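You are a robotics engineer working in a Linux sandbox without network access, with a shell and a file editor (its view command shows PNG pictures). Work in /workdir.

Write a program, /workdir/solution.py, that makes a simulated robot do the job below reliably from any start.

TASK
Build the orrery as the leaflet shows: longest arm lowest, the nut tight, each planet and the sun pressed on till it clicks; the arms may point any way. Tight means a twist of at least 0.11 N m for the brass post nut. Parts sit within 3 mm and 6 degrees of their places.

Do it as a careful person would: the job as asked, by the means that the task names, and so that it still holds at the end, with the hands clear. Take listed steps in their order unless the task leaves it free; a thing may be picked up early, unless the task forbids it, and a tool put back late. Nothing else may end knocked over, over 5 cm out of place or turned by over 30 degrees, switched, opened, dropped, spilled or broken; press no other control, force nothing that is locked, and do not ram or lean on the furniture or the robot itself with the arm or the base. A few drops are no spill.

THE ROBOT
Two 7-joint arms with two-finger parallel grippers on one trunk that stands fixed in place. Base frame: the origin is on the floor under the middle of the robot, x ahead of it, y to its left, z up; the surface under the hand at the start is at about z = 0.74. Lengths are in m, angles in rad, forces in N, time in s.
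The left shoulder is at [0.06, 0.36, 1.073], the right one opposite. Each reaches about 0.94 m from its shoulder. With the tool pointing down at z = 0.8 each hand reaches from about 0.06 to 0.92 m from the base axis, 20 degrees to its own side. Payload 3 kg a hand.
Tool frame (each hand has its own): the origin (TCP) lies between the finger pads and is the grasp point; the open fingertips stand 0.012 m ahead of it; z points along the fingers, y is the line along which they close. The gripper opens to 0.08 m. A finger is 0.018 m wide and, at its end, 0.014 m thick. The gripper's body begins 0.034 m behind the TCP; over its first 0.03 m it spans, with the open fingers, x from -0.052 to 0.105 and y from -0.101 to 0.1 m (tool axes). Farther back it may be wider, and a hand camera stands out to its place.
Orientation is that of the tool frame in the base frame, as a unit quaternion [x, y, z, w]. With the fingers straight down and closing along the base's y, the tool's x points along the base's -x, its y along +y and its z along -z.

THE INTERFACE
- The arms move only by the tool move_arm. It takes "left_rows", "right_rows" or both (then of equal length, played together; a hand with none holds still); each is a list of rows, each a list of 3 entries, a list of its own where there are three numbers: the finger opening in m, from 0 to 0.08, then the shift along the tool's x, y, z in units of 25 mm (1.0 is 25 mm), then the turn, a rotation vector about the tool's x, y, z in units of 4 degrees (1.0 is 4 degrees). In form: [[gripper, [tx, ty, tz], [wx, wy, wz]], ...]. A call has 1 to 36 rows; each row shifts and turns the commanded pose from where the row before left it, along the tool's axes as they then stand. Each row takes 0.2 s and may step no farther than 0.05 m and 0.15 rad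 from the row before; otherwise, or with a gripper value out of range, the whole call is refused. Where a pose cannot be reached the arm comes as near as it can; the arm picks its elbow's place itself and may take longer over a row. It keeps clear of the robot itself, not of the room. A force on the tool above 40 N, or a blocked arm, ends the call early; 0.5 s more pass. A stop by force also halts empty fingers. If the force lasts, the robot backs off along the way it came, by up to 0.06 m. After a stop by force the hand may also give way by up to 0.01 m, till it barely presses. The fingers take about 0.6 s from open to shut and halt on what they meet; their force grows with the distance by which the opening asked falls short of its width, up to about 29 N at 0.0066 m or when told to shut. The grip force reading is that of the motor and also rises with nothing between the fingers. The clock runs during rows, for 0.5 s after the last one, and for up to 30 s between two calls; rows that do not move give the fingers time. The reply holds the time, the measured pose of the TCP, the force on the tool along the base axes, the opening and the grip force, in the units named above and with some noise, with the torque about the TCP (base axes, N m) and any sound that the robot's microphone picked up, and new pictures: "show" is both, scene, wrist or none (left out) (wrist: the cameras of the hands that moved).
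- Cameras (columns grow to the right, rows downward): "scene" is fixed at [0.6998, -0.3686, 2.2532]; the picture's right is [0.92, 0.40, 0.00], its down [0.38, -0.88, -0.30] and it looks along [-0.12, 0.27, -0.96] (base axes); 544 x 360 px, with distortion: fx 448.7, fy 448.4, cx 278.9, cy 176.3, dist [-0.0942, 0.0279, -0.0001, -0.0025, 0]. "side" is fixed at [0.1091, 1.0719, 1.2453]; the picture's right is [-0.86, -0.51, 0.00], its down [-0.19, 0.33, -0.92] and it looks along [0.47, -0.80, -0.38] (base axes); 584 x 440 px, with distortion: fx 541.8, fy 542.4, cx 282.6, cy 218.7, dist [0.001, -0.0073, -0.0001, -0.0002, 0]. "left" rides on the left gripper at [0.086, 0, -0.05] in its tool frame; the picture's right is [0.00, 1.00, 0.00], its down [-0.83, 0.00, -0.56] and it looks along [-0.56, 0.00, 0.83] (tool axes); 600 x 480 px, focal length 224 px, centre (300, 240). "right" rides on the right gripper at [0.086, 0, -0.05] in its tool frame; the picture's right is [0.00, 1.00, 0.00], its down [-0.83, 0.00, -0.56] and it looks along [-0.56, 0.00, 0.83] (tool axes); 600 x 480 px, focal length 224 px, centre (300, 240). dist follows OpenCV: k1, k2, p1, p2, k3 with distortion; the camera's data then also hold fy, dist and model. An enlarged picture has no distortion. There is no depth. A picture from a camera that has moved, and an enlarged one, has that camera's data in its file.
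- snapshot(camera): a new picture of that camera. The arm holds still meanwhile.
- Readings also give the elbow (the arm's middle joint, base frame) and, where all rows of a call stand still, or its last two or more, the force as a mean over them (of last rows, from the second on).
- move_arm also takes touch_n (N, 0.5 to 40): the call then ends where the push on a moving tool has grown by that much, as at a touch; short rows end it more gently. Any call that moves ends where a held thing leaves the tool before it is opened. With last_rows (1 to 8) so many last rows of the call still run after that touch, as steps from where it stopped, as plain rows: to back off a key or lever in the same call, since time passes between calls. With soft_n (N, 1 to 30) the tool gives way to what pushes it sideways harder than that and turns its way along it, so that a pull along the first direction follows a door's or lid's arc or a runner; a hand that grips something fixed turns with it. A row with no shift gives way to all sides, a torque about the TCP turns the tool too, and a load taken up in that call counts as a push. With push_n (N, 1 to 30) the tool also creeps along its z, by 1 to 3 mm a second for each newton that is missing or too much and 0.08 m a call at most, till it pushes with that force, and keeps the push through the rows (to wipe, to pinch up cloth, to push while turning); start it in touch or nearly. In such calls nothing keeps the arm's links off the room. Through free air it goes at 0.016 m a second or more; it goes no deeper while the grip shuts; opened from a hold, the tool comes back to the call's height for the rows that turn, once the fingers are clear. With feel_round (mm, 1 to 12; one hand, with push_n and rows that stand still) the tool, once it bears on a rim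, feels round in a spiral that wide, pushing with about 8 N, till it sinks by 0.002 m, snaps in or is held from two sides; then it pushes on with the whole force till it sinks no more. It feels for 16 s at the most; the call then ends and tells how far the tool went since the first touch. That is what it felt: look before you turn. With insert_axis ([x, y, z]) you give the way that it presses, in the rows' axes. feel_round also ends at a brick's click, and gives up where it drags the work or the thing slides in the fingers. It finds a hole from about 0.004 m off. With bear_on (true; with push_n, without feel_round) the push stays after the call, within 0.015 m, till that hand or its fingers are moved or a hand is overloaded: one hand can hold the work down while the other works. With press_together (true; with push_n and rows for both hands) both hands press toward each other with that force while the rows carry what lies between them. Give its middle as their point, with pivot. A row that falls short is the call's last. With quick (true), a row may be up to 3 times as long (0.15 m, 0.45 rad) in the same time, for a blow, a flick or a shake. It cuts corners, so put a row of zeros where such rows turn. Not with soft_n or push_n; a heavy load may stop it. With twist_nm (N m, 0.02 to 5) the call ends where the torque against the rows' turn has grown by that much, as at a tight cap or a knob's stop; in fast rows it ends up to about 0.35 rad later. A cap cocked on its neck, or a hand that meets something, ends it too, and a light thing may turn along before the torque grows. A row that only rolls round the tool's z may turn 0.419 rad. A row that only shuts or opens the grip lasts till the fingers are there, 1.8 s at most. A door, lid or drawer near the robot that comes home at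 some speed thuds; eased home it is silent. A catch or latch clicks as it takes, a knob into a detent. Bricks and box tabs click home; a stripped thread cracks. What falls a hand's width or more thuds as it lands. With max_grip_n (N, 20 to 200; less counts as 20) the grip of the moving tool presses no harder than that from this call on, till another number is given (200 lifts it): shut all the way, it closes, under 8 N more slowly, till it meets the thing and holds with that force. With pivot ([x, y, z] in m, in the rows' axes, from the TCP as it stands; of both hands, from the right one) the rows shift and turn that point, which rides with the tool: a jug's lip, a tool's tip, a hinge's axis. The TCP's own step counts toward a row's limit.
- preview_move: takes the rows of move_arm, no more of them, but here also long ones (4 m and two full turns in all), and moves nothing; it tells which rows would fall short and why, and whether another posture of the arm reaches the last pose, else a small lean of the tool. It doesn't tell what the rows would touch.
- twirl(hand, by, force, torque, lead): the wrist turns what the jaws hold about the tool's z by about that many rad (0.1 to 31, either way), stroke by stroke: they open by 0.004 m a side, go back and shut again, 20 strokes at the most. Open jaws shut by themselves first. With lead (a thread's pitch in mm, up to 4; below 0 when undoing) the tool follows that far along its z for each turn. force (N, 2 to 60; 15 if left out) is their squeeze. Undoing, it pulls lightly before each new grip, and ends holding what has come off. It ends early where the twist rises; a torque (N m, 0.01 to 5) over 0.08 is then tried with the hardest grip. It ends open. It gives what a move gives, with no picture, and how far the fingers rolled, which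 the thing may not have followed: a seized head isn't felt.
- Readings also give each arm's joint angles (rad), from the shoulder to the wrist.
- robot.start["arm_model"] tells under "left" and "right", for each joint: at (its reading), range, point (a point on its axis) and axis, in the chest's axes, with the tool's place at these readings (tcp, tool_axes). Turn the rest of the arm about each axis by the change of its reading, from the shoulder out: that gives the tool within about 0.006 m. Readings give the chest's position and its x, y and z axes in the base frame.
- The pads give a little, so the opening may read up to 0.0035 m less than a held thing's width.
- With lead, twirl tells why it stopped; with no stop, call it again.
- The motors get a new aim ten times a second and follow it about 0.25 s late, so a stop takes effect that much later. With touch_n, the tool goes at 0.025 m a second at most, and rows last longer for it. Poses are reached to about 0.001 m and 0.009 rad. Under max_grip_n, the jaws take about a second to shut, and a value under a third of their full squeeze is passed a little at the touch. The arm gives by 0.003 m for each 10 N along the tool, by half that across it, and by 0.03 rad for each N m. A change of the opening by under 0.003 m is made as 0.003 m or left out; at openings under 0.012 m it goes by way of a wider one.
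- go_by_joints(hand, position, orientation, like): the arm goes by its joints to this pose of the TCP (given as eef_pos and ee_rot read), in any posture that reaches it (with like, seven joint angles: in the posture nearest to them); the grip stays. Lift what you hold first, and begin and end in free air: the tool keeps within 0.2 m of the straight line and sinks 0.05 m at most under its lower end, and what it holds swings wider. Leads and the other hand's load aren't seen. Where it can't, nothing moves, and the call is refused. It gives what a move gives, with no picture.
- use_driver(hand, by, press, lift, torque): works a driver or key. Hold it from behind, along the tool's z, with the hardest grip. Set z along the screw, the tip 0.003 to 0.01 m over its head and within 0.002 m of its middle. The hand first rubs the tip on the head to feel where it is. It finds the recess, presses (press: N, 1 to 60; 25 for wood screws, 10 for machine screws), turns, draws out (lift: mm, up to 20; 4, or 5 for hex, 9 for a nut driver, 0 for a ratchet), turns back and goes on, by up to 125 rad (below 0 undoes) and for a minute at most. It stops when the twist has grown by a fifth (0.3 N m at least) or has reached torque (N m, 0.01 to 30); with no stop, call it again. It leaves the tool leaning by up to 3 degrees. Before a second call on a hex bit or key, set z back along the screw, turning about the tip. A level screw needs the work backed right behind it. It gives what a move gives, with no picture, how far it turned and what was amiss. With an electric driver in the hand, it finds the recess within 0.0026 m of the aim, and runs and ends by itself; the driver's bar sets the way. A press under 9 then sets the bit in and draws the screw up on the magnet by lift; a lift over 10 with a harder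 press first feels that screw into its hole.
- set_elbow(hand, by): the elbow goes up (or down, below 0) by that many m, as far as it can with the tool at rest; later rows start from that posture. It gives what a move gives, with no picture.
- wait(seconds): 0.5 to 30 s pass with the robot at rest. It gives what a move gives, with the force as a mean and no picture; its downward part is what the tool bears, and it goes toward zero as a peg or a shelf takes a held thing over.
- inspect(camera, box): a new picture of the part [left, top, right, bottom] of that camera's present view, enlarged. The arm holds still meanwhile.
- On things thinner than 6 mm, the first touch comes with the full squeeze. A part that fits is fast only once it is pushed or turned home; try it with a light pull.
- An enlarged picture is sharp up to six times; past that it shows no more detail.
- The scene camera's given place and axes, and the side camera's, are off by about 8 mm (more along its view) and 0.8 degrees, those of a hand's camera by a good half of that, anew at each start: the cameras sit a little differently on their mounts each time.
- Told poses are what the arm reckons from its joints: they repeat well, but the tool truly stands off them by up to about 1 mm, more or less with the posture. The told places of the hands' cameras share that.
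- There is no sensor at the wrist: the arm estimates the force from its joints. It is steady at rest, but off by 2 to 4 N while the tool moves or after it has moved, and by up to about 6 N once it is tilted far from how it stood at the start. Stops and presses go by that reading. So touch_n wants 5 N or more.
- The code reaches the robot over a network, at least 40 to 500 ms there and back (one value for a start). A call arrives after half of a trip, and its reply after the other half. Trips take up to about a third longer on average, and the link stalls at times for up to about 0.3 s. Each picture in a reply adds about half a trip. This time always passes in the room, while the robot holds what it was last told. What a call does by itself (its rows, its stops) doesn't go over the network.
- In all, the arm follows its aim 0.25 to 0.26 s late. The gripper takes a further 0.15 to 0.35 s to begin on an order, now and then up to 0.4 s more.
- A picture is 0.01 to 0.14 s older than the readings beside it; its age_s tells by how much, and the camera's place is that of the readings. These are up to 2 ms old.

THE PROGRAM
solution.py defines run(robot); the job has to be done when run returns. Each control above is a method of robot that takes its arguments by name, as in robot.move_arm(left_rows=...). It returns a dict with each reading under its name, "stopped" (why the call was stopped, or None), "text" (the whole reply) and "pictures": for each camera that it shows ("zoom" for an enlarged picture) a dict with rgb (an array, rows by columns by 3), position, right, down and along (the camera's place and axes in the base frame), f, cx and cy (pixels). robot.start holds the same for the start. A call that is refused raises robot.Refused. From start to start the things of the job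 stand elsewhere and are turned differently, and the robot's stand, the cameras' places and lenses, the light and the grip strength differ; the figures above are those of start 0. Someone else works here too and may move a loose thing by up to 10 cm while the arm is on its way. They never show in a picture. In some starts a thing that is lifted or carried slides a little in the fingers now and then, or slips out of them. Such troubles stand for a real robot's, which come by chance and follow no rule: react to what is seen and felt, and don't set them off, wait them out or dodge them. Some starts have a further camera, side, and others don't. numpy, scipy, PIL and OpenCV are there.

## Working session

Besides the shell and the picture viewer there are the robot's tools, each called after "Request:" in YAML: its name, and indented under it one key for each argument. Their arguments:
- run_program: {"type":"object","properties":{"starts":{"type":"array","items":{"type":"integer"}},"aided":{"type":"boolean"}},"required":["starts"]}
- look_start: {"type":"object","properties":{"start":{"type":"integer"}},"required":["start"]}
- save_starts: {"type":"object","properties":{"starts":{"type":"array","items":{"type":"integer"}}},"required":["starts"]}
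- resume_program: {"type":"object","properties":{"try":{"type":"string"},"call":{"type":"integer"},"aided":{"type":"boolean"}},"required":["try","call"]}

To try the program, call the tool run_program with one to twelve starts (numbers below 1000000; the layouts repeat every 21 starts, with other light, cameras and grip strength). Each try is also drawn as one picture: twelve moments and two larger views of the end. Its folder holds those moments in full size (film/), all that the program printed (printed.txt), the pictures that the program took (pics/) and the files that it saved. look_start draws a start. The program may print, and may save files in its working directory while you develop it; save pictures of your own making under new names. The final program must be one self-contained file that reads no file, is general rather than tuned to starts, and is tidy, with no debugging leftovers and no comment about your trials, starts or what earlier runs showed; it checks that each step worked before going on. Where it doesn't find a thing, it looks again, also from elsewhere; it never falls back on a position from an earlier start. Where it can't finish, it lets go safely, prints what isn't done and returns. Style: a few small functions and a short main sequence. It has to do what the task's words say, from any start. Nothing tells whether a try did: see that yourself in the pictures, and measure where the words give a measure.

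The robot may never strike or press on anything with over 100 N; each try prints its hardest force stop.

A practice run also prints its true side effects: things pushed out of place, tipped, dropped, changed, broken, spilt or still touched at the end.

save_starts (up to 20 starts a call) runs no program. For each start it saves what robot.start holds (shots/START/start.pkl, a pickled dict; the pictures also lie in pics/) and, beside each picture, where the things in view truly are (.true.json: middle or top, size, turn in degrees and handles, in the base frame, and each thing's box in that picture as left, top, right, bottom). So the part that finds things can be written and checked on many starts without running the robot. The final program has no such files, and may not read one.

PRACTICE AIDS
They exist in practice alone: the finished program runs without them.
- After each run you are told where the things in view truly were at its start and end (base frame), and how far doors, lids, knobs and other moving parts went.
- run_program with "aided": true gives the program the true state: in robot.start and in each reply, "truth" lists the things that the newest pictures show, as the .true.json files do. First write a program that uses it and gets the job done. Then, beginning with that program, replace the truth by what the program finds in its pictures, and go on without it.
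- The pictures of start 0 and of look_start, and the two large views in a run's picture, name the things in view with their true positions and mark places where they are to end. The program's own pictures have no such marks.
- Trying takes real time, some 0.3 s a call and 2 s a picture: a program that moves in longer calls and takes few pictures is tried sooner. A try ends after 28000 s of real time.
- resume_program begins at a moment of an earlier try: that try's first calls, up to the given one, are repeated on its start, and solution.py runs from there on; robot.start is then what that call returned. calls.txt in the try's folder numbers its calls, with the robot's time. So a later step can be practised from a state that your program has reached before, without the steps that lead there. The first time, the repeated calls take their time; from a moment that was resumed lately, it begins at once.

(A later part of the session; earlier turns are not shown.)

```bash
cd /workdir && cat src/45_finding.py
```

```text
# ---------------------------------------------------------------- finding things in pictures

class Evidence:
    """What some pictures show of a thing's colours, where no known thing covers them."""

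    def __init__(self, thing, views, known=()):
        self.views, self.masks = views, [view.uncovered([*view.blinds, *known]) for view in views]
        self.probes = [(*solid.probes(), solid.colour) for solid in thing.solids if solid.colour]
        self.maps = [[[soften(like, blur * view.scale) for _, blur in spots]
                      for view, mask in zip(views, self.masks) for like in [mask * view.likeness(colours)]]
                     for spots, _, colours in self.probes]

    def score(self, poses, count=None):
        """How well the colours of the thing's solids, or of its first ones, show at each pose.

        As glare can wash a colour out, a picture that shows it counts more than one that does not."""
        scores = []
        for (spots, _, _), maps in zip(self.probes[:count], self.maps):
            inner, outer = (carried(poses, points) for points, _ in spots)
            shown, seen = 0, 0.25
            for view, mask, (here, around) in zip(self.views, self.masks, maps):
                pixels = view.pixel(inner)
                stands_out = sample(here, pixels) - sample(around, view.pixel(outer))
                weight = sample(mask, pixels) * (1 + 3 * np.maximum(stands_out, 0))
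                shown, seen = shown + weight * stands_out, seen + weight
            scores.append(np.sqrt(np.maximum((shown / seen).mean(1) + 0.02, 0)))
        return np.average(scores, 0, [weight for _, weight, _ in self.probes[:count]])

    def climb(self, poses, about, shift, twist):
        """Shakes each pose about a point of the thing, ever less, and keeps the best; gives them best first."""
        random = np.random.default_rng(0)
        for size in (1, 1, 0.6, 0.6, 0.35, 0.35, 0.2, 0.1):
            x = random.normal(size=(len(poses), 150, 6)) * np.repeat([shift, np.radians(twist)], 3) * size
            x[:, 0], x[:, 1:75, :3] = 0, 0
            trials = nudged(poses[:, None], x * random.integers(0, 2, x.shape), about)
            scores = self.score(trials.reshape(-1, 4, 4)).reshape(len(poses), -1)
            poses = trials[np.arange(len(poses)), scores.argmax(1)]
        return poses[np.argsort(-scores.max(1))]


@dataclass
class Patch:
    """The piece of a thing within the span round a point of it; the spread, in mm and degrees, tells how sure its pose is."""
    thing: Thing
    about: np.ndarray
    span: float = 1.0
    spread: tuple = (3, 3, 3, 5, 5, 5)

    def outline(self, view, others):
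        """Its edges in the thing's frame, with weights for what shows of them."""
        T, curves = self.thing.pose, []
        for curve in (c for solid in self.thing.solids for c in solid.edges(carried(inv(T), view.eye))):
            pixels = view.pixel(carried(T, curve))
            weight = np.minimum(norm(np.gradient(pixels, axis=0), axis=1) / 3, 1) * view.inside(pixels)
            curves.append((curve, weight * (norm(curve - self.about, axis=1) < self.span)))
        points, weights = (np.concatenate(column) for column in zip(*curves))
        some = np.flatnonzero(weights)
        if len(some):
            weights[some] *= in_sight(view.eye, carried(T, points[some]), [self.thing, *view.blinds, *others])
        parts = np.split(weights, np.cumsum([len(curve) for curve, _ in curves])[:-1])
        return [(curve, weight) for (curve, _), weight in zip(curves, parts) if weight.any()]


def locate(patch, views, others):
    """The patch's pose after the shift that brings most of its outline onto edges, be they faint or strong."""
    T, steps = patch.thing.pose, np.linspace(-2, 2, 21)
    units = np.column_stack(grid(steps, steps, steps))
    shifts, middle = units * patch.spread[:3] / 1000 @ axes(T).T, carried(T, patch.about)
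    scores = -0.01 * (units ** 2).sum(1)
    for view in views:
        moves, curves = view.pixel(middle + shifts) - view.pixel(middle), patch.outline(view, others)
        reach, table = int(abs(moves).max()) + 2, 0
        moved = np.column_stack(grid(*[np.arange(-reach, reach + 1)] * 2))[:, ::-1]
        for curve, weight in curves:
            _, across, offsets, strength = edge_profiles(view, carried(T, curve), 1.5 * reach)
            index = np.round(2 * (moved @ across.T - offsets[0])).astype(int)
            table += np.tanh(strength)[np.arange(len(curve)), index] @ weight / (20 + sum(w.sum() for _, w in curves))
        if curves:
            table = table.reshape(2 * reach + 1, -1).astype(np.float32)
            scores += sample(np.maximum(table, cv2.dilate(table, np.ones((5, 5))) - 0.03), moves + reach)
    return shifted(T, shifts[scores.argmax()])


def register(patch, views, others):
    """Finds the patch in the first of two pictures, and shifts the second camera till it shows it in the same place."""
    patch.thing.pose = locate(patch, views, others)
    first, second = (locate(patch, [view], others) for view in views)
    miss, ray = place(second) - place(first), unit(carried(first, patch.about) - views[1].eye)
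    patch.thing.pose, views[1].eye = first, views[1].eye - miss + (miss @ ray) * ray
    (patch.thing.pose,), match = refine([patch], views, others, 0.0005, play=0.001)
    return match


def refine(patches, views, others=(), slack=0.002, play=None):
    """The poses at which the patches' edges, looked for within the slack, fit the pictures; and the share that matches.

    Each later camera may shift a little to agree with the first; given more play for that, it stays shifted."""
    curves = [(k, view, *edge) for k, patch in enumerate(patches) for view in views for edge in patch.outline(view, others)]
    if not curves:
        return [patch.thing.pose for patch in patches], 0.0
    _, *later = dict.fromkeys(view for _, view, _, _ in curves)

    def poses(x):
        return [nudged(patch.thing.pose, x[6 * k:6 * k + 6], patch.about) for k, patch in enumerate(patches)]

    def shifts(x):
        return dict(zip(later, x[6 * len(patches):].reshape(-1, 3)))

    def model(x):
        T, shift = poses(x), shifts(x)
        return [(view, carried(T[k], curve) - shift.get(view, 0), weight) for k, view, curve, weight in curves]

    units = [np.repeat([0.001, 0 if patch.thing.kind == "sun" else np.radians(1)], 3) for patch in patches]
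    spread = np.append(np.multiply(units, [patch.spread for patch in patches]), [play or 0.0004] * 3 * len(later))
    reaches = np.round(np.geomspace(np.clip(slack * max(view.scale for view in views), 4, 24), 2, 4))
    x, match = fit_edges(model, 0 * spread, spread, reaches)
    for view, shift in shifts(x).items():
        view.eye = view.eye + shift * bool(play)
    return poses(x), match


def rests(thing):
    """The ways in which the thing can lie, each with the height of its origin."""
    if thing.kind == "arm":
        leans = spin([0, 88, -88], [1, 0, 0])
    elif thing.kind == "planet":
        r = thing.solids[0].half[0]
        leans = spin([0, 51, 122] if thing.name == "saturn" else [4 + np.degrees(np.arccos(r / (r + PEG_LENGTH)))], [0, 1, 0])
    else:
        leans = spin([0, 90] if thing.kind == "nut" else [0], [0, 1, 0])
    return [(R, (thing.beads[:, 3] - thing.beads[:, :3] @ R[2]).max()) for R in leans]


def peaks(points, values, count, apart):
    """Where the values are highest, no two nearer than apart."""
    values, found = values.copy(), []
    while len(found) < count and values.max() > -1:
        found.append(values.argmax())
        values[norm((points - points[found[-1]]).reshape(len(points), -1), axis=1) < apart] = -1
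    return found


def polish(patch, views, evidence, others, slack=0.002):
    """The patch's pose fitted to the edges, and its mark, up to about 1."""
    for reach in (slack, slack / 2):
        (patch.thing.pose,), match = refine([patch], views, others, reach)
    return patch.thing.pose, 0.5 * match + 0.7 * evidence.score(patch.thing.pose[None])[0]


def best_fit(thing, views, evidence, seeds, about, others):
    """Works groups of seed poses up by colours, then by edges; gives the winner and its mark."""
    ends = np.array([thing.solids[0].centre, thing.solids[-1].centre])
    seeds = [group[peaks(carried(group, ends) * [[1], [0.3]], evidence.score(group), 12 // len(seeds), 0.012)] for group in seeds]
    twist = 0 if thing.kind == "sun" else 9
    poses = [*evidence.climb(np.concatenate(seeds), about, 0.003, twist)[:5], *[T for group in seeds for T in group[:2]]]
    return max((polish(Patch(thing.at(T), about), views, evidence, others) for T in poses), key=lambda fit: fit[1])


def search(world, thing, views, low, high):
    """The likeliest pose of a thing that lies between two corners, and its mark."""
    known = world.covers(thing) + world.props[2:3]
    evidence, anchor = Evidence(thing, views, known), thing.solids[0].centre
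    ground, seeds = np.column_stack(grid(*[np.arange(a, b, 0.004) for a, b in zip(low[:2], high[:2])], [0])), []
    ground[:, 2] = world.floor(ground)
    for R, height in rests(thing):
        spots = ground + (height + R[2] @ anchor) * UP
        values = np.where(thing.allows(spots), evidence.score(pose(spots - R @ anchor, R), 1), -1)
        turns = spin(np.arange(0, 360, 2 if thing.kind == "arm" else 15)) @ R
        seeds.append(pose(spots[peaks(spots, values, 40, 0.014)][:, None] - turns @ anchor, turns).reshape(-1, 4, 4))
    seeds += [] if thing.pose is None else [thing.pose[None]]
    return best_fit(thing, views, evidence, seeds, anchor, known)


def peg_scores(planet, ways, view, others):
    """How well the peg's brass and edges, and a flange's, show in the picture if the planet's axis points each way."""
    centre, radius, eye = place(planet.pose), planet.solids[0].half[0], unit(view.eye - place(planet.pose))
    mask = view.uncovered([*view.blinds, *[thing for thing in others if thing.kind in ("arm", "nut")]])
    core = centre - ways[:, None] * (radius + np.append(np.linspace(0.001, PEG_LENGTH - 0.001, 8), PEG_LENGTH + 0.0015))[:, None]
    brass = (soften(view.likeness(BRASS), 0.0009 * view.scale) - 0.35) * mask
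    beside = norm(np.cross(unit(core - view.eye), centre - view.eye), axis=-1) > planet.bounds.half[0] + 0.0005
    curves = [curve for solid in planet.solids[1:] for curve in solid.edges(toward(0))]
    points, steps = np.concatenate(curves)[::3], np.concatenate([np.gradient(curve, axis=0) for curve in curves])[::3]
    shown = np.array([in_sight(0.15 * R[:, 2], points, [planet.at(np.eye(4))]) for R in spin(np.arange(0, 181, 5), [0, 1, 0])])
    aside = unit(np.cross(ways, eye))
    poses = pose(centre, np.stack([np.cross(aside, ways), aside, ways], -1))
    pixels, tone = view.pixel(carried(poses, points)), cv2.GaussianBlur(view.tone, (0, 0), 0.00025 * view.scale)
    along = view.pixel(carried(poses, points + steps)) - pixels
    across = 0.0005 * view.scale * unit(along[..., ::-1] * [1, -1])
    edges = np.tanh(norm(sample(tone, pixels + across) - sample(tone, pixels - across), axis=-1) / 2) - 0.4
    weights = shown[np.round(angle(ways, eye) / 5).astype(int)] * norm(along, axis=-1) * sample(mask, pixels)
    return (sample(brass, view.pixel(core)) * beside) @ np.append(np.ones(8), -2) + 400 * (edges * weights).sum(1) / view.scale


def find_peg(planet, views, others, trust):
    """The planet's pose and its mark, after trying its peg all round; the trust is that in its axis as it was."""
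    k, evidence, fits = np.arange(4000)[:, None], Evidence(planet, views, others), []
    ways = toward(137.508 * k[:, 0]) * np.sqrt(1 - (k / 2000 - 1) ** 2) + (k / 2000 - 1) * UP
    doubts = trust * np.interp(angle(ways, axis(planet.pose)), [0, 5, 20, 180], [0, 0.05, 0.6, 1])
    ball = Thing(planet.name, "ball", planet.solids[:1], planet.pose)
    ball.pose = locate(Patch(ball, np.zeros(3), spread=(2.5, 2.5, 2.5)), views, others)
    centres = shifted(ball.pose, np.arange(-0.006, 0.0061, 0.002)[:, None] * unit(place(ball.pose) - views[0].eye))
    scores = np.array([sum(peg_scores(planet.at(T), ways, view, others) for view in views) for T in centres]) - 2 * doubts
    seeds = [(centres[scores[:, k].argmax()], k) for k in peaks(ways, scores.max(0) - scores.min(), 5, 0.2)]
    for T, k in seeds + [(ball.pose, doubts.argmin())]:
        patch = Patch(planet.at(pose(place(T), swing(axis(T), ways[k]) @ axes(T))), np.zeros(3))
        patch.thing.pose = locate(replace(patch, spread=(1.5, 1.5, 1.5)), views, others)
        T, mark = polish(patch, views, evidence, others, 0.001)
        fits.append((mark - 0.04 * doubts[k], T, mark))
        DEBUG and print("   ", round(scores[:, k].max(), 1), scores[:, k].argmax() - 3, round(angle(ways[k], axis(planet.pose))), round(mark, 2), round(0.7 * evidence.score(T[None])[0], 2), np.round(1000 * place(inv(views[0].tool) @ T), 1), round(angle(axis(T), axis(planet.pose))))
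    return max(fits, key=lambda fit: fit[0])[1:]


def find_hole(sun, view):
    """The sun's pose if the picture shows its hole, the one sharp rim on its smooth face; else None."""
    (T,), _ = refine([Patch(sun, np.zeros(3))], [view], slack=0.005)
    across = np.column_stack(grid(*[np.arange(-64, 65)] * 2, [0]))
    poses = pose(place(T), swing(-UP, unit(view.eye - place(T))) @ turn(np.radians(across[norm(across, axis=1) < 64])))
    light = view.tone.sum(-1)
    sharp = np.tanh(norm(np.gradient(soften(light, 0.0003 * view.scale)), axis=0) * view.scale / 8000)
    rim, around = (sample(sharp, view.pixel(carried(poses, circle(-SUN_FLAT * UP, UP, r)))).mean(1) for r in (0.0031, 0.006))
    return poses[(rim - 0.3 * around).argmax()] if (rim - around).max() > 0.3 else None


def search_prop(thing, views, low, high):
    """The pose of a wide thing that stands about square to the table's edge between two corners, if it shows."""
    evidence = Evidence(thing, views)
    x, y, turned = grid(*[np.arange(a, b, 0.01) for a, b in zip(low, high)], np.arange(-12, 13, 3))
    poses = pose(np.column_stack([x, y, TABLE_Z + 0 * x]), spin(turned))
    for _ in range(2):
        scores = evidence.score(poses)
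        x, y, turned = grid(*[np.arange(-0.006, 0.0061, 0.001)] * 2, np.arange(-2, 2.1, 0.5))
        best, poses = poses[scores.argmax()], poses[scores.argmax()] @ pose(np.column_stack([x, y, 0 * x]), spin(turned))
    return best if scores.max() > 0.27 else None
```

```bash
cd /workdir && cat src/30_hand.py src/40_calib.py
```

```text
# ---------------------------------------------------------------- the hands

class Linkage:
    """The joints of one arm; postures come in stacks, one to a row."""

    def __init__(self, start, side):
        model = start["arm_model"][side]
        chest, frame = np.array(start["chest position"]), np.array(start["chest axes"])
        self.zero, self.limits = np.array(model["at"]), np.array(model["range"]).T
        self.points = chest + np.array(model["point"] + [model["tcp"]]) @ frame
        self.axes = unit(np.array(model["axis"]) @ frame)
        self.tool = (np.array(model["tool_axes"]) @ frame).T
        self.sense = -np.sign(self.axes[0, 2])

    def forward(self, q):
        """The joints' points and axes, and the tool's pose."""
        R, points, pivots = np.eye(3)[None], [np.tile(self.points[0], (len(q), 1))], []
        for k, step in enumerate(turn((q - self.zero).T[..., None] * self.axes[:, None])):
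            R = R @ step
            pivots.append(R @ self.axes[k])
            points.append(points[-1] + R @ (self.points[k + 1] - self.points[k]))
        return np.stack(points[:7], 1), np.stack(pivots, 1), pose(points[7], R @ self.tool)

    def solve(self, poses):
        """Postures with the elbow upright for these poses, and how far they stay off the joints' ends."""
        bearing = np.radians(heading(place(poses) - 0.2 * axis(poses) - self.points[0]))
        twist = np.arctan2(-poses[:, 1, 0] - poses[:, 0, 1], poses[:, 1, 1] - poses[:, 0, 0])
        q = np.tile([0, 0, 0, 2.0, 0, 1.1, 0], (len(poses), 1))
        q[:, 0], q[:, 6] = -self.sense * bearing, self.sense * (twist - bearing)
        for _ in range(20):
            points, pivots, now = self.forward(q)
            miss = np.hstack([place(poses) - place(now), 0.2 * rotvec(axes(poses @ inv(now)))])
            slope = np.concatenate([np.cross(pivots, place(now)[:, None] - points), 0.2 * pivots], 2)
            slope[:, 2] = 0
            step = np.linalg.solve(slope @ slope.transpose(0, 2, 1) + 1e-4 * np.eye(7), slope @ miss[..., None])[..., 0]
            q = q + step / np.maximum(1, abs(step).max(1, keepdims=True) / 0.4)
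        middle = self.limits.mean(0)
        q = (q - middle + np.pi) % (2 * np.pi) - np.pi + middle
        room = np.column_stack([q - self.limits[0], self.limits[1] - q, q[:, 3] - 0.6, 2.0 - abs(q[:, 4])]).min(1)
        return q, np.where(norm(miss, axis=1) < 0.001, room, -1)

    def beads(self, q):
        """Balls round the links from the upper arm to the wrist, and the tool's pose."""
        points, pivots, T = self.forward(q)
        shoulder, bend, elbow, wrist = points.transpose(1, 0, 2)[1:5]
        back, side = self.sense * pivots[:, 4], -self.sense * pivots[:, 5]
        balls = [((shoulder + bend) / 2, 0.08), (bend, 0.09), (elbow, 0.11), (wrist + 0.38 * back, 0.09),
                 (wrist + 0.29 * back, 0.07), (wrist + 0.21 * back + 0.02 * side, 0.07),
                 (wrist + 0.11 * back + 0.07 * side, 0.055), (wrist + 0.07 * side, 0.07), (wrist, 0.068)]
        balls += [(place(T) - depth * axis(T), 0.06) for depth in (0.19, 0.25)]
        return np.stack([np.column_stack([centre, np.full(len(q), r)]) for centre, r in balls], 1), T


class Hand:
    """One arm with its gripper and its camera."""

    def __init__(self, robot, side, world):
        self.robot, self.side, self.world = robot, side, world
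        self.sign = 1 if side == "left" else -1
        self.linkage = Linkage(robot.start, side)
        self.home = pose([0.34, 0.38 * self.sign, 1.12], tool(0))
        self.mount, self.cast = np.zeros(6), np.zeros(2)
        self.other = self.held = self.grasp = None
        self.read(robot.start)
        self.aim, self.opening = self.pose, min(self.width, 0.08)
        self.parked = self.body(self.linkage.solve(self.home[None])[0][0])

    def read(self, reply):
        self.pose = pose(reply[self.side + "_eef_pos"], Rotation.from_quat(reply[self.side + "_ee_rot"]).as_matrix())
        self.width = reply[self.side + "_gripper_width"]
        self.joints = np.array(reply[self.side + "_joint angles"])
        self.force = np.array(reply[self.side + "_contact_force"])
        if self.held:
            self.held.pose = self.pose @ self.grasp

    def call(self, control, **arguments):
        """Works one of the robot's controls for this hand; tells why it stopped early, if it did."""
        try:
            reply = getattr(self.robot, control)(**arguments)
        except self.robot.Refused as refusal:
            self.aim = self.pose
            raise NoWay(f"the {self.side} arm: {refusal}") from None
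        self.world.told += reply["text"]
        for hand in (self, self.other):
            hand.read(reply)
        if reply["stopped"] or norm(place(self.aim) - place(self.pose)) > 0.02:
            self.aim = self.pose
        for hand in (self, self.other):
            if hand.held and (hand.width < 0.002 or hand is self and "left the tool" in (reply["stopped"] or "")):
                part, hand.held, hand.opening = hand.held, None, 0.03
                raise Dropped(f"the {part.name} has left the fingers")
        return reply["stopped"]

    def body(self, q=None, opening=None):
        """The arm and its gripper as things to keep clear of."""
        beads, T = self.linkage.beads((self.joints if q is None else q)[None])
        base = [ball(self.linkage.points[0] - depth * UP, 0.1) for depth in (0, 0.12, 0.24)]
        return [Thing("arm", "robot", [ball(b[:3], b[3]) for b in beads[0]] + base, np.eye(4)),
                gripper(round(1000 * (self.width if opening is None else opening))).at(T[0])]

    def obstacles(self):
        return [thing for thing in self.world.things() if thing is not self.held] + self.other.body()

    def check(self, poses, opening, things, load=None):
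        """Postures for these poses, and by how much each is clear of the things; -1 where it is out of reach."""
        beads = gripper(round(1000 * opening)).beads
        gaps = gaps_at(poses, beads if load is None else np.vstack([beads, load]), things)
        q, free = np.zeros((len(poses), 7)), np.flatnonzero(gaps > 0)
        if len(free):
            q[free], room = self.linkage.solve(poses[free])
            links = clearance(self.linkage.beads(q[free])[0], things)
            gaps[free] = np.where(room > 0.06, np.minimum.reduce([gaps[free], links, room / 20]), -1)
        return q, gaps

    def check_way(self, goals, way, opening, things, least):
        """Like check, but for the whole straight way from each goal back to goal + way; only those over least count."""
        q, gaps = self.check(goals, opening, things)
        for part in np.linspace(1, 0, int(norm(way, axis=-1).max() / 0.018) + 2)[:-1]:
            left = np.flatnonzero(gaps > least)
            if len(left):
                gaps[left] = np.minimum(gaps[left], self.check(shifted(goals, part * way)[left], opening, things)[1])
        return q, gaps

    def load(self):
        return beads_at(self.grasp, self.held.beads) if self.held else None

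    def gaps(self, postures, things):
        """How far the arm with its load stays from each thing in these postures; and the tool's poses."""
        links, poses = self.linkage.beads(postures)
        beads = gripper(round(1000 * self.width)).beads
        beads = beads_at(poses, np.vstack([beads, self.load()]) if self.held else beads)
        return np.minimum(clearances(beads, things), clearances(links, things)), poses

    def stops(self, goal):
        """Poses to go by, the present one and the goal first, with their postures and costs; a load is to stay over the table."""
        steps = [rise * UP for rise in (0.04, 0.09, 0.15, 0.23, 0.32)]
        steps += [0.07 * toward(a) + rise * UP for a in range(0, 360, 60) for rise in (0.01, 0.16)]
        half = pose((place(self.pose) + place(goal)) / 2 * [0.85, 1, 0] + 1.08 * UP, tool(-20 * self.sign))
        stops = np.array([self.pose, goal, half, self.home] + [shifted(end, step) for end in (self.pose, goal) for step in steps])
        q, room = self.linkage.solve(stops)
        q[0], room[0] = self.joints, 1
        costs = np.array([0, 0, 0.5, 0.5] + [0.2 + 8 * norm(step[:2]) for step in steps] * 2)
        if self.held:
            costs += 2 * (carried(stops @ self.grasp, self.held.bounds.centre)[:, 0] < self.world.corner[0] + 0.05)
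        return stops, q, np.where(room > 0.03, costs, np.inf)

    def route(self, goal, barred):
        """The shortest way to the goal that keeps clear, by more the farther from both ends; as poses with postures."""
        things, (stops, q, costs) = self.obstacles(), self.stops(goal)
        at_ends = np.minimum(self.gaps(q[:2], things)[0], 0.004)

        def clear(postures):
            gaps, poses = self.gaps(postures, things)
            gone = norm(carried(poses, CAMERA_AT * [[0], [1]]) - carried(stops[:2], CAMERA_AT * [[0], [1]])[:, None], axis=-1).max(-1)
            return (gaps > np.minimum((at_ends[..., None] + 0.15 * gone).min(1), 0.018) - 0.001).all(0)

        apart, passed = abs(q[:, None] - q).max(2), set()
        costs = np.where(clear(q), costs, np.inf) + 0.3 * apart + 3 * norm(place(stops)[:, None] - place(stops), axis=2) + 0.01
        for start, end in barred:
            costs[np.ix_(abs(q - start).max(1) < 0.4, abs(q - end).max(1) < 0.4)] = np.inf
        for _ in range(250):
            before, way = dijkstra(costs, indices=0, return_predecessors=True)[1], [1]
            if before[1] < 0:
                break
            while way[0]:
                way.insert(0, before[way[0]])
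            for a, b in zip(way, way[1:]):
                if (a, b) not in passed and not clear(np.linspace(q[a], q[b], int(apart[a, b] / 0.04) + 3)).all():
                    costs[a, b] = np.inf
                    break
                passed.add((a, b))
            else:
                return zip(stops[way[1:]], q[way[1:]])
        raise NoWay(f"the {self.side} hand finds no clear way to {np.round(place(goal), 3)}")

    def swing_to(self, goal, q):
        """Goes by the joints, in two legs where the tool would stray far from the straight line."""
        poses = self.linkage.forward(np.linspace(self.joints, q, 21))[2]
        way = place(poses)
        if way[:, 2].min() < way[[0, -1], 2].min() - 0.03 or norm(way - np.linspace(way[0], way[-1], 21), axis=1).max() > 0.15:
            self.swing_to(poses[10], (self.joints + q) / 2)
            return self.swing_to(goal, q)
        try:
            self.aim = goal
            stopped = self.call("go_by_joints", hand=self.side, position=place(goal).tolist(), like=q.tolist(),
                                orientation=Rotation.from_matrix(axes(goal)).as_quat().tolist())
        except NoWay:
            if abs(q - self.joints).max() > 0.45:
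                raise
            stopped = self.move(goal, 0.06)
        if stopped:
            raise Failed(f"the {self.side} arm was stopped: {stopped}")

    def travel(self, goal):
        """Goes through free air to the goal; by another way where the robot refuses a leg."""
        barred = []
        for _ in range(4):
            way = self.route(goal, barred)
            try:
                for stop, q in way:
                    self.swing_to(stop, q)
                return
            except NoWay:
                barred.append((self.joints, q))
        raise NoWay(f"the {self.side} arm does not go to {np.round(place(goal), 3)}")

    def travel_to_one(self, poses, margin):
        """Goes to the first of these poses that is clear by the margin and that it can get to."""
        for goal in poses[self.check(poses, self.width, self.obstacles(), self.load())[1] > margin][:5]:
            with suppress(NoWay):
                return self.travel(goal)
        raise NoWay(f"the {self.side} hand finds no room near {np.round(place(poses[0]), 3)}")

    def park(self):
        """Gets out of the other hand's way: to its home, or with a part in the fingers to low over its tray."""
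        spot = place(self.world.props[self.sign < 0].pose) + [0.03, 0.05 * self.sign, 0] if self.held else place(self.home)
        if not self.held and norm(place(self.pose) - spot) > 0.02:
            self.travel(self.home)
        if self.held and norm((place(self.pose) - spot)[:2]) > 0.02:
            heights, turned = grid(np.arange(0.07, 0.36, 0.04), [0, 45, -45, 90, -90, 180])
            self.travel_to_one(pose(spot + heights[:, None] * UP, spin(turned) @ axes(self.pose)), 0.018)

    def play(self, poses, **options):
        """Goes through the poses, in the steps that the robot resolves; tells why it stopped early, if it did."""
        rows = []
        for T in poses:
            step = inv(self.aim) @ T
            shift, twist = np.round(place(step), 4), 2 * np.round(rotvec(axes(step)) / 2, 4)
            rows.append([self.opening, (shift / 0.025).tolist(), (twist / np.radians(4)).tolist()])
            self.aim = self.aim @ pose(shift, turn(twist))
        return self.call("move_arm", **{self.side + "_rows": rows}, **options)

    def move(self, goal, speed=0.1, **options):
        """A short straight move."""
        way, twist = place(goal) - place(self.aim), rotvec(axes(goal @ inv(self.aim)))
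        n = min(36, int(max(norm(way) / (0.2 * speed), norm(twist) / 0.06)) + 1)
        parts = np.arange(1, n + 1)[:, None] / n
        return self.play(pose(place(self.aim) + parts * way, turn(parts * twist) @ axes(self.aim)), **options)

    def grip(self, opening):
        self.opening = float(np.clip(opening, 0, 0.08))
        self.play([self.aim] * 2)

    def let_go(self):
        """Opens a little and draws the fingers back."""
        self.held = None
        self.grip(max(self.width + RELEASE + 0.002, ROD_OPENING))
        self.move(shifted(self.aim, -RETREAT * axis(self.aim)), 0.06)

    def look(self, point, span):
        """A picture, enlarged so that it shows about that span round the point."""
        v = carried(inv(self.pose @ pose(CAMERA_AT, CAMERA_AXES) @ pose(self.mount[:3])), point)
        half = np.array([300, 240]) * np.clip(223.5 * span * norm(v) / v[2] ** 2 / 480, 1 / 6, 1)
        middle = np.clip([300, 240] + 223.5 * v[:2] / v[2], half, [600, 480] - half)
        box = [int(round(b)) for b in (*(middle - half), *(middle + half))]
        return View(self.robot.inspect(camera=self.side, box=box)["pictures"]["zoom"], self, point)

    def viewpoints(self, point, elevation, distance, things, yaw=None, unlike=None):
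        """Poses with a clear view of the point, the best first: about as wished, or well apart from the eye unlike."""
        yaws, elevations, distances, raised = grid(YAWS, np.arange(90, 0, -10), distance * np.array([1, 1.25, 1.6]), [0, 14, 28])
        R = tool(yaws, 55.8 - elevations + raised)
        eyes = point - distances[:, None] * (spin(yaws) @ spin(elevations, [0, 1, 0]))[..., 0]
        poses = pose(eyes - R @ CAMERA_AT, R)
        costs = abs(elevations - elevation) / 15 + 5 * (distances / distance - 1) + abs(raised - 14) / 40
        costs += norm(rotvec(axes(poses @ inv(self.pose))), axis=1) / 2 + norm(place(poses) - place(self.pose), axis=1)
        costs += self.world.jitter(len(costs))
        if yaw is not None:
            costs += angle(toward(yaws), toward(yaw)) / 15
        if unlike is not None:
            costs += np.maximum(abs(angle(eyes - point, unlike - point) - 90) - 25, 0) / 8
        for batch in np.array_split(np.argsort(costs)[:1200], 12):
            batch = batch[self.check(poses[batch], self.width, things, self.load())[1] > 0.018]
            yield from poses[batch[in_sight(eyes[batch], point, [t for t in things if t.kind != "unseen"], 0.028)][:3]]

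    def face(self, point, elevation, distance, besides=(), **wishes):
        """Brings the camera to a clear view of the point."""
        for T in self.viewpoints(point, elevation, distance, [*self.obstacles(), *besides], **wishes):
            with suppress(NoWay):
                return self.travel(T)
        raise NoWay(f"the {self.side} camera finds no clear view of {np.round(point, 3)}")


# ---------------------------------------------------------------- the cameras' mounts

def dial_rings(view, centre):
    return [(view, circle(centre, UP, radius), 1) for radius in DIAL_RINGS]


def find_dial(view, guess, reach):
    """The dial's middle as one picture shows it within reach of the guess, and how well its gold rings match."""
    glow, best = view.tone[..., :2].sum(-1), guess
    glow = np.minimum(soften(glow, 0.0011 * view.scale) - soften(glow, 0.003 * view.scale), 0.7)
    for across in (np.arange(-reach, reach, 0.002), np.arange(-0.008, 0.0081, 0.001)):
        rings = np.concatenate([curve for _, curve, _ in dial_rings(view, best)])[::2]
        layers = [np.column_stack(grid(across, across, [up])) for up in np.arange(-0.012, 0.0121, 0.004)]
        scores = [sample(glow, view.pixel(rings + shifts[:, None])).mean(1) for shifts in layers]
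        best = best + np.concatenate(layers)[np.argmax(scores)]
    centre, match = fit_edges(lambda x: dial_rings(view, x), best, 0.003, (4, 3, 2), 2)
    return centre, match * view.inside(view.pixel(rings)).mean()


def pad_edges(view, width):
    """The edges of the finger pads that the hand's own camera sees."""
    x, back, tip, edges = 0.0086, -0.0054, 0.0099, []
    for side in (1, -1):
        near, far, rim = side * (width / 2 + np.array([0.002, 0.0075, 0.0092]))
        edges += [([x, rim, back + 0.001], [x, rim, tip - 0.001]), ([x, near, tip], [x, far, tip]),
                  ([-x, near, back], [-x, far, back])]
    return [(view, carried(view.tool, np.linspace(*ends, 16)), 1) for ends in edges]


def calibrate(hand, stand):
    """Finds how the hand's camera sits on its mount, from the dial and from its own fingers."""
    dial, seen, fingers = carried(stand.pose, DIAL_HEIGHT * UP), [], []
    hand.other.park()
    for yaw, elevation in ((60, 70), (0, 60), (-60, 45), (-110, 70), (-165, 80), (-30, 80), (-90, 55), (30, 55)):
        if len(seen) < 5:
            hand.face(dial, elevation, 0.29, yaw=yaw * hand.sign)
            view = hand.look(dial, 0.24)
            centre, match = find_dial(view, dial, 0.04)
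            if match > 0.6:
                seen.append((view, centre))
    if len(seen) < 4:
        raise Failed("the stand's dial is not in view")
    for opening in (0.02, 0.07):
        hand.grip(opening)
        fingers.append((hand.look(place(hand.pose), opening + 0.05), hand.width))

    def rings(x):
        return [ring for view, _ in seen for ring in dial_rings(view.remount(x[:6]), x[6:])]

    def rings_and_pads(x):
        return rings(x) + [edge for view, width in fingers for edge in pad_edges(view.remount(x[:6]), width)]

    equations = np.vstack([np.hstack([-axes(view.told), np.eye(3)[:, :2]]) for view, _ in seen])
    x = np.linalg.lstsq(equations, np.concatenate([centre - dial[2] * UP for _, centre in seen]), rcond=None)[0]
    spread = np.array([0.005] * 3 + [0.01] * 3 + [0.003] * 2 + [0.0003])
    x, _ = fit_edges(rings, [*x[:3], 0, 0, 0, *x[3:], dial[2]], spread, (6, 4, 3), 2 * len(seen))
    x, match = fit_edges(rings_and_pads, x, spread, (16, 10, 6, 3, 2), 2 * len(seen))
    if match < 0.7:
        raise Failed(f"the {hand.side} camera could not be calibrated")
    hand.mount, stand.pose = x[:6], pose([*x[6:8], TABLE_Z])
```

```bash
cd /workdir && cat src/50_world.py
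```

```text
# ---------------------------------------------------------------- what is where

@dataclass
class Joint:
    """What a part goes onto, its seat in that thing's frame, its own leading point and how deep that goes."""
    base: Thing
    seat: np.ndarray
    tip: np.ndarray
    depth: float


class World:
    """The hands, and what is known of the room and the parts; until it is seen, the hands keep well off."""

    def __init__(self, robot):
        self.robot, self.parts, self.props = robot, make_parts(), make_props()
        self.hands = self.left, self.right = Hand(robot, "left", self), Hand(robot, "right", self)
        self.left.other, self.right.other = self.right, self.left
        self.stand, self.corner, self.skew = self.parts["stand"], None, np.zeros(3)
        self.room = make_room(0.28, min(-0.5, place(self.right.pose)[1] - 0.105))
        self.unseen = [Thing("unseen", "unseen", [block([0.2, -1, 0], [2, 2, 0.90])], np.eye(4))]
        self.random, self.setbacks, self.told = np.random.default_rng(0), 0, ""

    def things(self):
        return [t for t in [self.room, *self.unseen, *self.props, *self.parts.values()] if t.pose is not None]

    def covers(self, *shown):
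        """The other parts, which may hide these in a picture; of the stand, only its post."""
        post = Thing("post", "stand", self.stand.solids[1:], self.stand.pose)
        parts = [part for part in self.parts.values() if part.pose is not None and part not in shown]
        return [post if part is self.stand else part for part in parts]

    def floor(self, points):
        """The height of the table, a tray or the dial under these points."""
        heights, low = np.full(points.shape[:-1], TABLE_Z), points * [1, 1, 0] + (TABLE_Z + 0.004) * UP
        for thing in (t for t in self.things() if t.kind in ("tray", "stand")):
            heights[thing.solids[0].gap(carried(inv(thing.pose), low)) < 0] = TABLE_Z + 2 * thing.solids[0].half[2]
        return heights

    def note(self, trouble):
        print(f"Trying again: {trouble}.")
        self.setbacks += 1

    def jitter(self, count):
        """Chance costs that make a step's repeat differ from the attempt that failed."""
        return 0.6 * min(self.setbacks, 4) * self.random.random(count)

    def nearest_hands(self, point):
        return sorted(self.hands, key=lambda hand: norm(point - hand.linkage.points[0]))

    def joint(self, part):
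        name = part.name.split()[0]
        if part.kind == "arm":
            height = COLLAR_HEIGHT + HUB_HEIGHT * list(PLANETS).index(name)
            return Joint(self.stand, pose(height * UP, spin(PLANETS[name][-1])), np.zeros(3), POST_HEIGHT - height)
        if part.kind == "planet":
            arm, tip = self.parts[name + " arm"], -(part.solids[0].half[0] + PEG_LENGTH) * UP
            return Joint(arm, pose(socket_top(arm) - tip - PIN_LENGTH * UP), tip, PIN_LENGTH)
        if part.kind == "nut":
            return Joint(self.stand, pose(SHOULDER_HEIGHT * UP), np.zeros(3), POST_HEIGHT - SHOULDER_HEIGHT)
        if part.kind == "sun":
            return Joint(self.parts["nut"], pose((NUT_HEIGHT + SUN_FLAT) * UP), -SUN_FLAT * UP, NUT_PIN_HEIGHT - NUT_HEIGHT)
        return Joint(self.parts["saturn"], pose(0.001 * UP), np.zeros(3), 0.01)

    def seat(self, part):
        """The pose that a part has in the finished orrery, but for a turn about its own axis."""
        joint = self.joint(part)
        return joint.base.pose @ joint.seat

    def mouth(self, part):
        """The point at which a part first meets what it goes onto."""
        joint = self.joint(part)
        return carried(self.seat(part), joint.tip + joint.depth * UP)

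    def ghosts(self, before=None):
        """The arms that are still to go on, up to a given part, in their places give or take a few degrees."""
        arms = [self.parts[name] for name in ORDER[:min(8, ORDER.index(before.name) if before else 8)]]
        return [arm.at(self.seat(arm) @ pose(np.zeros(3), spin(a))) for arm in arms if not arm.fitted for a in (-4, 4)]


def socket_top(arm):
    return arm.solids[-1].centre + SOCKET_HEIGHT / 2 * UP


def find_border(views, first, second, inward):
    """Of the lines on the table between these points, the one with the greatest rise in lightness inward."""
    lines, score = np.linspace(first, second, 60, axis=1), 0
    for view in views:
        inner, outer = view.pixel(lines + inward), view.pixel(lines - inward)
        rise = (sample(view.tone, inner) - sample(view.tone, outer)).sum(-1)
        score += np.median(rise * view.inside(inner) * view.inside(outer), axis=1)
    return lines[cv2.blur(score[:, None], (1, 5)).argmax(), 0]


def measure_room(world, views):
    """Finds the table's front edge and the wall beside it."""
    steps = np.arange(0, 0.4, 0.002)[:, None]
    starts = [0.2, -0.4, TABLE_Z] + steps * [1, 0, 0]
    front = find_border(views, starts, starts + [0, 0.8, 0], np.array([0.005, 0, 0]))[0]
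    starts = [front + 0.03, -0.8, TABLE_Z] + steps * [0, 1, 0]
    wall = find_border(views[1:], starts, starts + [0.45, 0, 0], np.array([0, -0.008, 0]))[1] + 0.012
    world.corner, world.room = np.array([front, wall, TABLE_Z]), make_room(front, wall)


def find_cast(world, view):
    """Takes the camera's colour cast from the bare table."""
    pixels = view.pixel(world.corner + np.column_stack(grid(np.arange(0.02, 0.35, 0.01), np.arange(0.05, 1.2, 0.01), [0])))
    shades = sample(view.shades, pixels[view.inside(pixels)])[:, :2]
    view.hand.cast = np.median(shades[norm(shades - [-0.06, 0.03], axis=1) < 0.15], 0)


def look_at(world, point, span, elevation=90, distance=0.41, **wishes):
    """A picture of the point, by the nearer hand if it is free and can take it, else by the other."""
    for hand in world.nearest_hands(point):
        if not hand.held:
            with suppress(NoWay):
                if norm(place(hand.other.pose)[:2] - point[:2]) < 0.3:
                    hand.other.park()
                hand.face(point, elevation, distance, **wishes)
                return hand.look(point, span)
    raise NoWay(f"no camera gets a view of {np.round(point, 3)}")


def survey(world, span=0.44):
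    """Pictures from above that cover the table's working part."""
    views, across = [], np.arange(1.16, 0.1, -0.45 * span)
    for k, y in enumerate(across):
        for x in np.arange(0.28 * span, 0.56, 0.66 * span)[::(-1) ** k]:
            with suppress(NoWay):
                views.append(look_at(world, world.corner + [x, y, 0], span))
    return views


def find_props(world, views):
    """Finds the trays, the leaflet and the cloth, each in its part of the table."""
    ranges = [([0.1, 0.8], [0.35, 1.2]), ([0.1, 0.15], [0.35, 0.55]), ([0.25, 0.45], [0.55, 0.9]), ([0.05, 1.2], [0.4, 1.55])]
    for thing, (low, high) in zip(world.props, ranges):
        thing.pose = search_prop(thing, views, world.corner[:2] + low, world.corner[:2] + high)
    if any(thing.pose is None for thing in world.props[:3]):
        raise Failed("the trays and the leaflet are not all in view")


def find_stand(world, views):
    """Finds the stand near the point that one of the pictures was taken of; tells whether it is there."""
    found = [(*find_dial(view, view.point * [1, 1, 0] + (TABLE_Z + DIAL_HEIGHT) * UP, 0.16), view) for view in views]
    dial, match, view = max(found, key=lambda each: each[1])
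    if match > 0.5:
        world.stand.pose = pose(view.on_level(view.pixel(dial), TABLE_Z + DIAL_HEIGHT) - DIAL_HEIGHT * UP)
    return match > 0.5


def find_parts(world, views, parts):
    """Looks for these parts all over the table, the large ones first."""
    for part in sorted(parts, key=lambda p: -norm(p.bounds.half) if p.kind != "nut" else -0.026):
        T, mark = search(world, part, views, world.corner + [-0.03, 0.01, 0], world.corner + [0.68, 1.35, 0])
        part.pose = T if mark > LIKELY else None


def take_stock(world):
    """Measures the room, sets the cameras right and finds all that lies on the table."""
    for hand in world.hands:
        hand.travel(hand.home)
    first = [hand.look(place(hand.pose), 1.0) for hand in world.hands]
    measure_room(world, first)
    world.unseen.append(Thing("unseen", "unseen", [block([world.corner[0] + 0.43, -1, 0], [2, 2, 1.02])], np.eye(4)))
    for view in first:
        find_cast(world, view)
    views = survey(world)
    find_props(world, views)
    if not find_stand(world, views):
        raise Failed("the stand is not in view")
    for hand in world.hands:
        calibrate(hand, world.stand)
    for view in first + views:
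        view.remount(view.hand.mount)
    measure_room(world, first)
    find_props(world, views)
    world.unseen = []
    find_parts(world, views, [part for part in world.parts.values() if part is not world.stand])


def two_looks(world, point, span, *elevations):
    """Close pictures of a point from two sides, or from one where there is no second."""
    views = [look_at(world, point, span, elevations[0], 0.17 + 0.4 * span)]
    with suppress(NoWay):
        views.append(look_at(world, point, span, elevations[1], 0.17 + 0.4 * span, unlike=views[0].eye))
    return views


def look_closely(world, part):
    """Measures a loose part, and takes the wall to be no nearer than that; tells whether it is about where it was."""
    views = two_looks(world, carried(part.pose, part.bounds.centre), 2 * norm(part.bounds.half) + 0.06, 45, 60)
    anchor = carried(part.pose, part.solids[0].centre)
    T, mark = search(world, part, views, anchor - 0.022, anchor + 0.022)
    if mark > SURE:
        part.pose = pose(place(T), axes(part.pose)) if part.kind == "sun" else T
        world.room = make_room(world.corner[0], min(world.corner[1], (beads_at(T, part.beads) @ [0, 1, 0, -1]).min()))
    return mark > SURE


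def find(world, part):
    """Finds a loose part: where it was last, round about there, then all over the table, ever more finely."""
    last = None if part.pose is None else place(part.pose)
    if last is not None and look_closely(world, part):
        return
    for span in (None, 0.44, 0.26)[last is None:]:
        part.pose, part.shunned = None, []
        if span:
            views = survey(world, span)
        else:
            spot = np.append(last[:2], TABLE_Z)
            views = [look_at(world, spot, 0.5)]
            views.append(look_at(world, spot, 0.5, 60, unlike=views[0].eye))
        for _ in range(3):
            find_parts(world, views, [part])
            if part.pose is None:
                break
            if look_closely(world, part):
                return
            part.shunned.append(carried(part.pose, part.solids[0].centre))
    part.pose, part.shunned = None, []
    raise Missing(f"the {part.name} is nowhere to be seen")


def measure_arm(world, arm, views, most):
    """Measures how an arm on the post points and droops; it may have swivelled by at most so many degrees."""
    planet, turns, fits = world.parts[arm.name.split()[0]], np.arange(-most, most, 0.5), []
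    on_top = [replace(planet.solids[0], centre=place(world.joint(planet).seat))] if planet.clicked or planet.fitted else []
    whole, seeds = Thing(arm.name, "arm", arm.solids + on_top), pose(place(world.seat(arm)), spin(turns) @ axes(arm.pose))
    evidence, others = Evidence(whole, views), world.covers(arm, planet)
    scores = evidence.score(seeds)
    for k in {scores.argmax(), (scores - abs(turns) / 80).argmax()}:
        T, mark = polish(Patch(whole.at(seeds[k]), np.zeros(3), spread=(0.3, 0.3, 0.3, 0.7, 1, 2)), views, evidence, others, 0.005)
        fits.append((mark - 0.1 * min(abs(turns[k]) / 20, 1), T))
    mark, arm.pose = max(fits, key=lambda fit: fit[0])


def review(world):
    """Measures from above where the stand is now and how the arms on it point; till then the hands keep well over it."""
    world.unseen = [Thing("unseen", "unseen", [drum(-1, 0.17, 0.33)], world.stand.pose)]
    try:
        for elevation in (90, 70, 60):
            view = look_at(world, carried(world.stand.pose, 0.1 * UP), 0.54, elevation, 0.3)
            if find_stand(world, [view]):
                break
        else:
            raise Missing("the stand is nowhere to be seen")
    finally:
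        world.unseen = []
    for part in (world.parts[name] for name in ORDER if world.parts[name].fitted):
        if part.kind == "arm":
            measure_arm(world, part, [view], 180)
        else:
            part.pose = world.seat(part)
```

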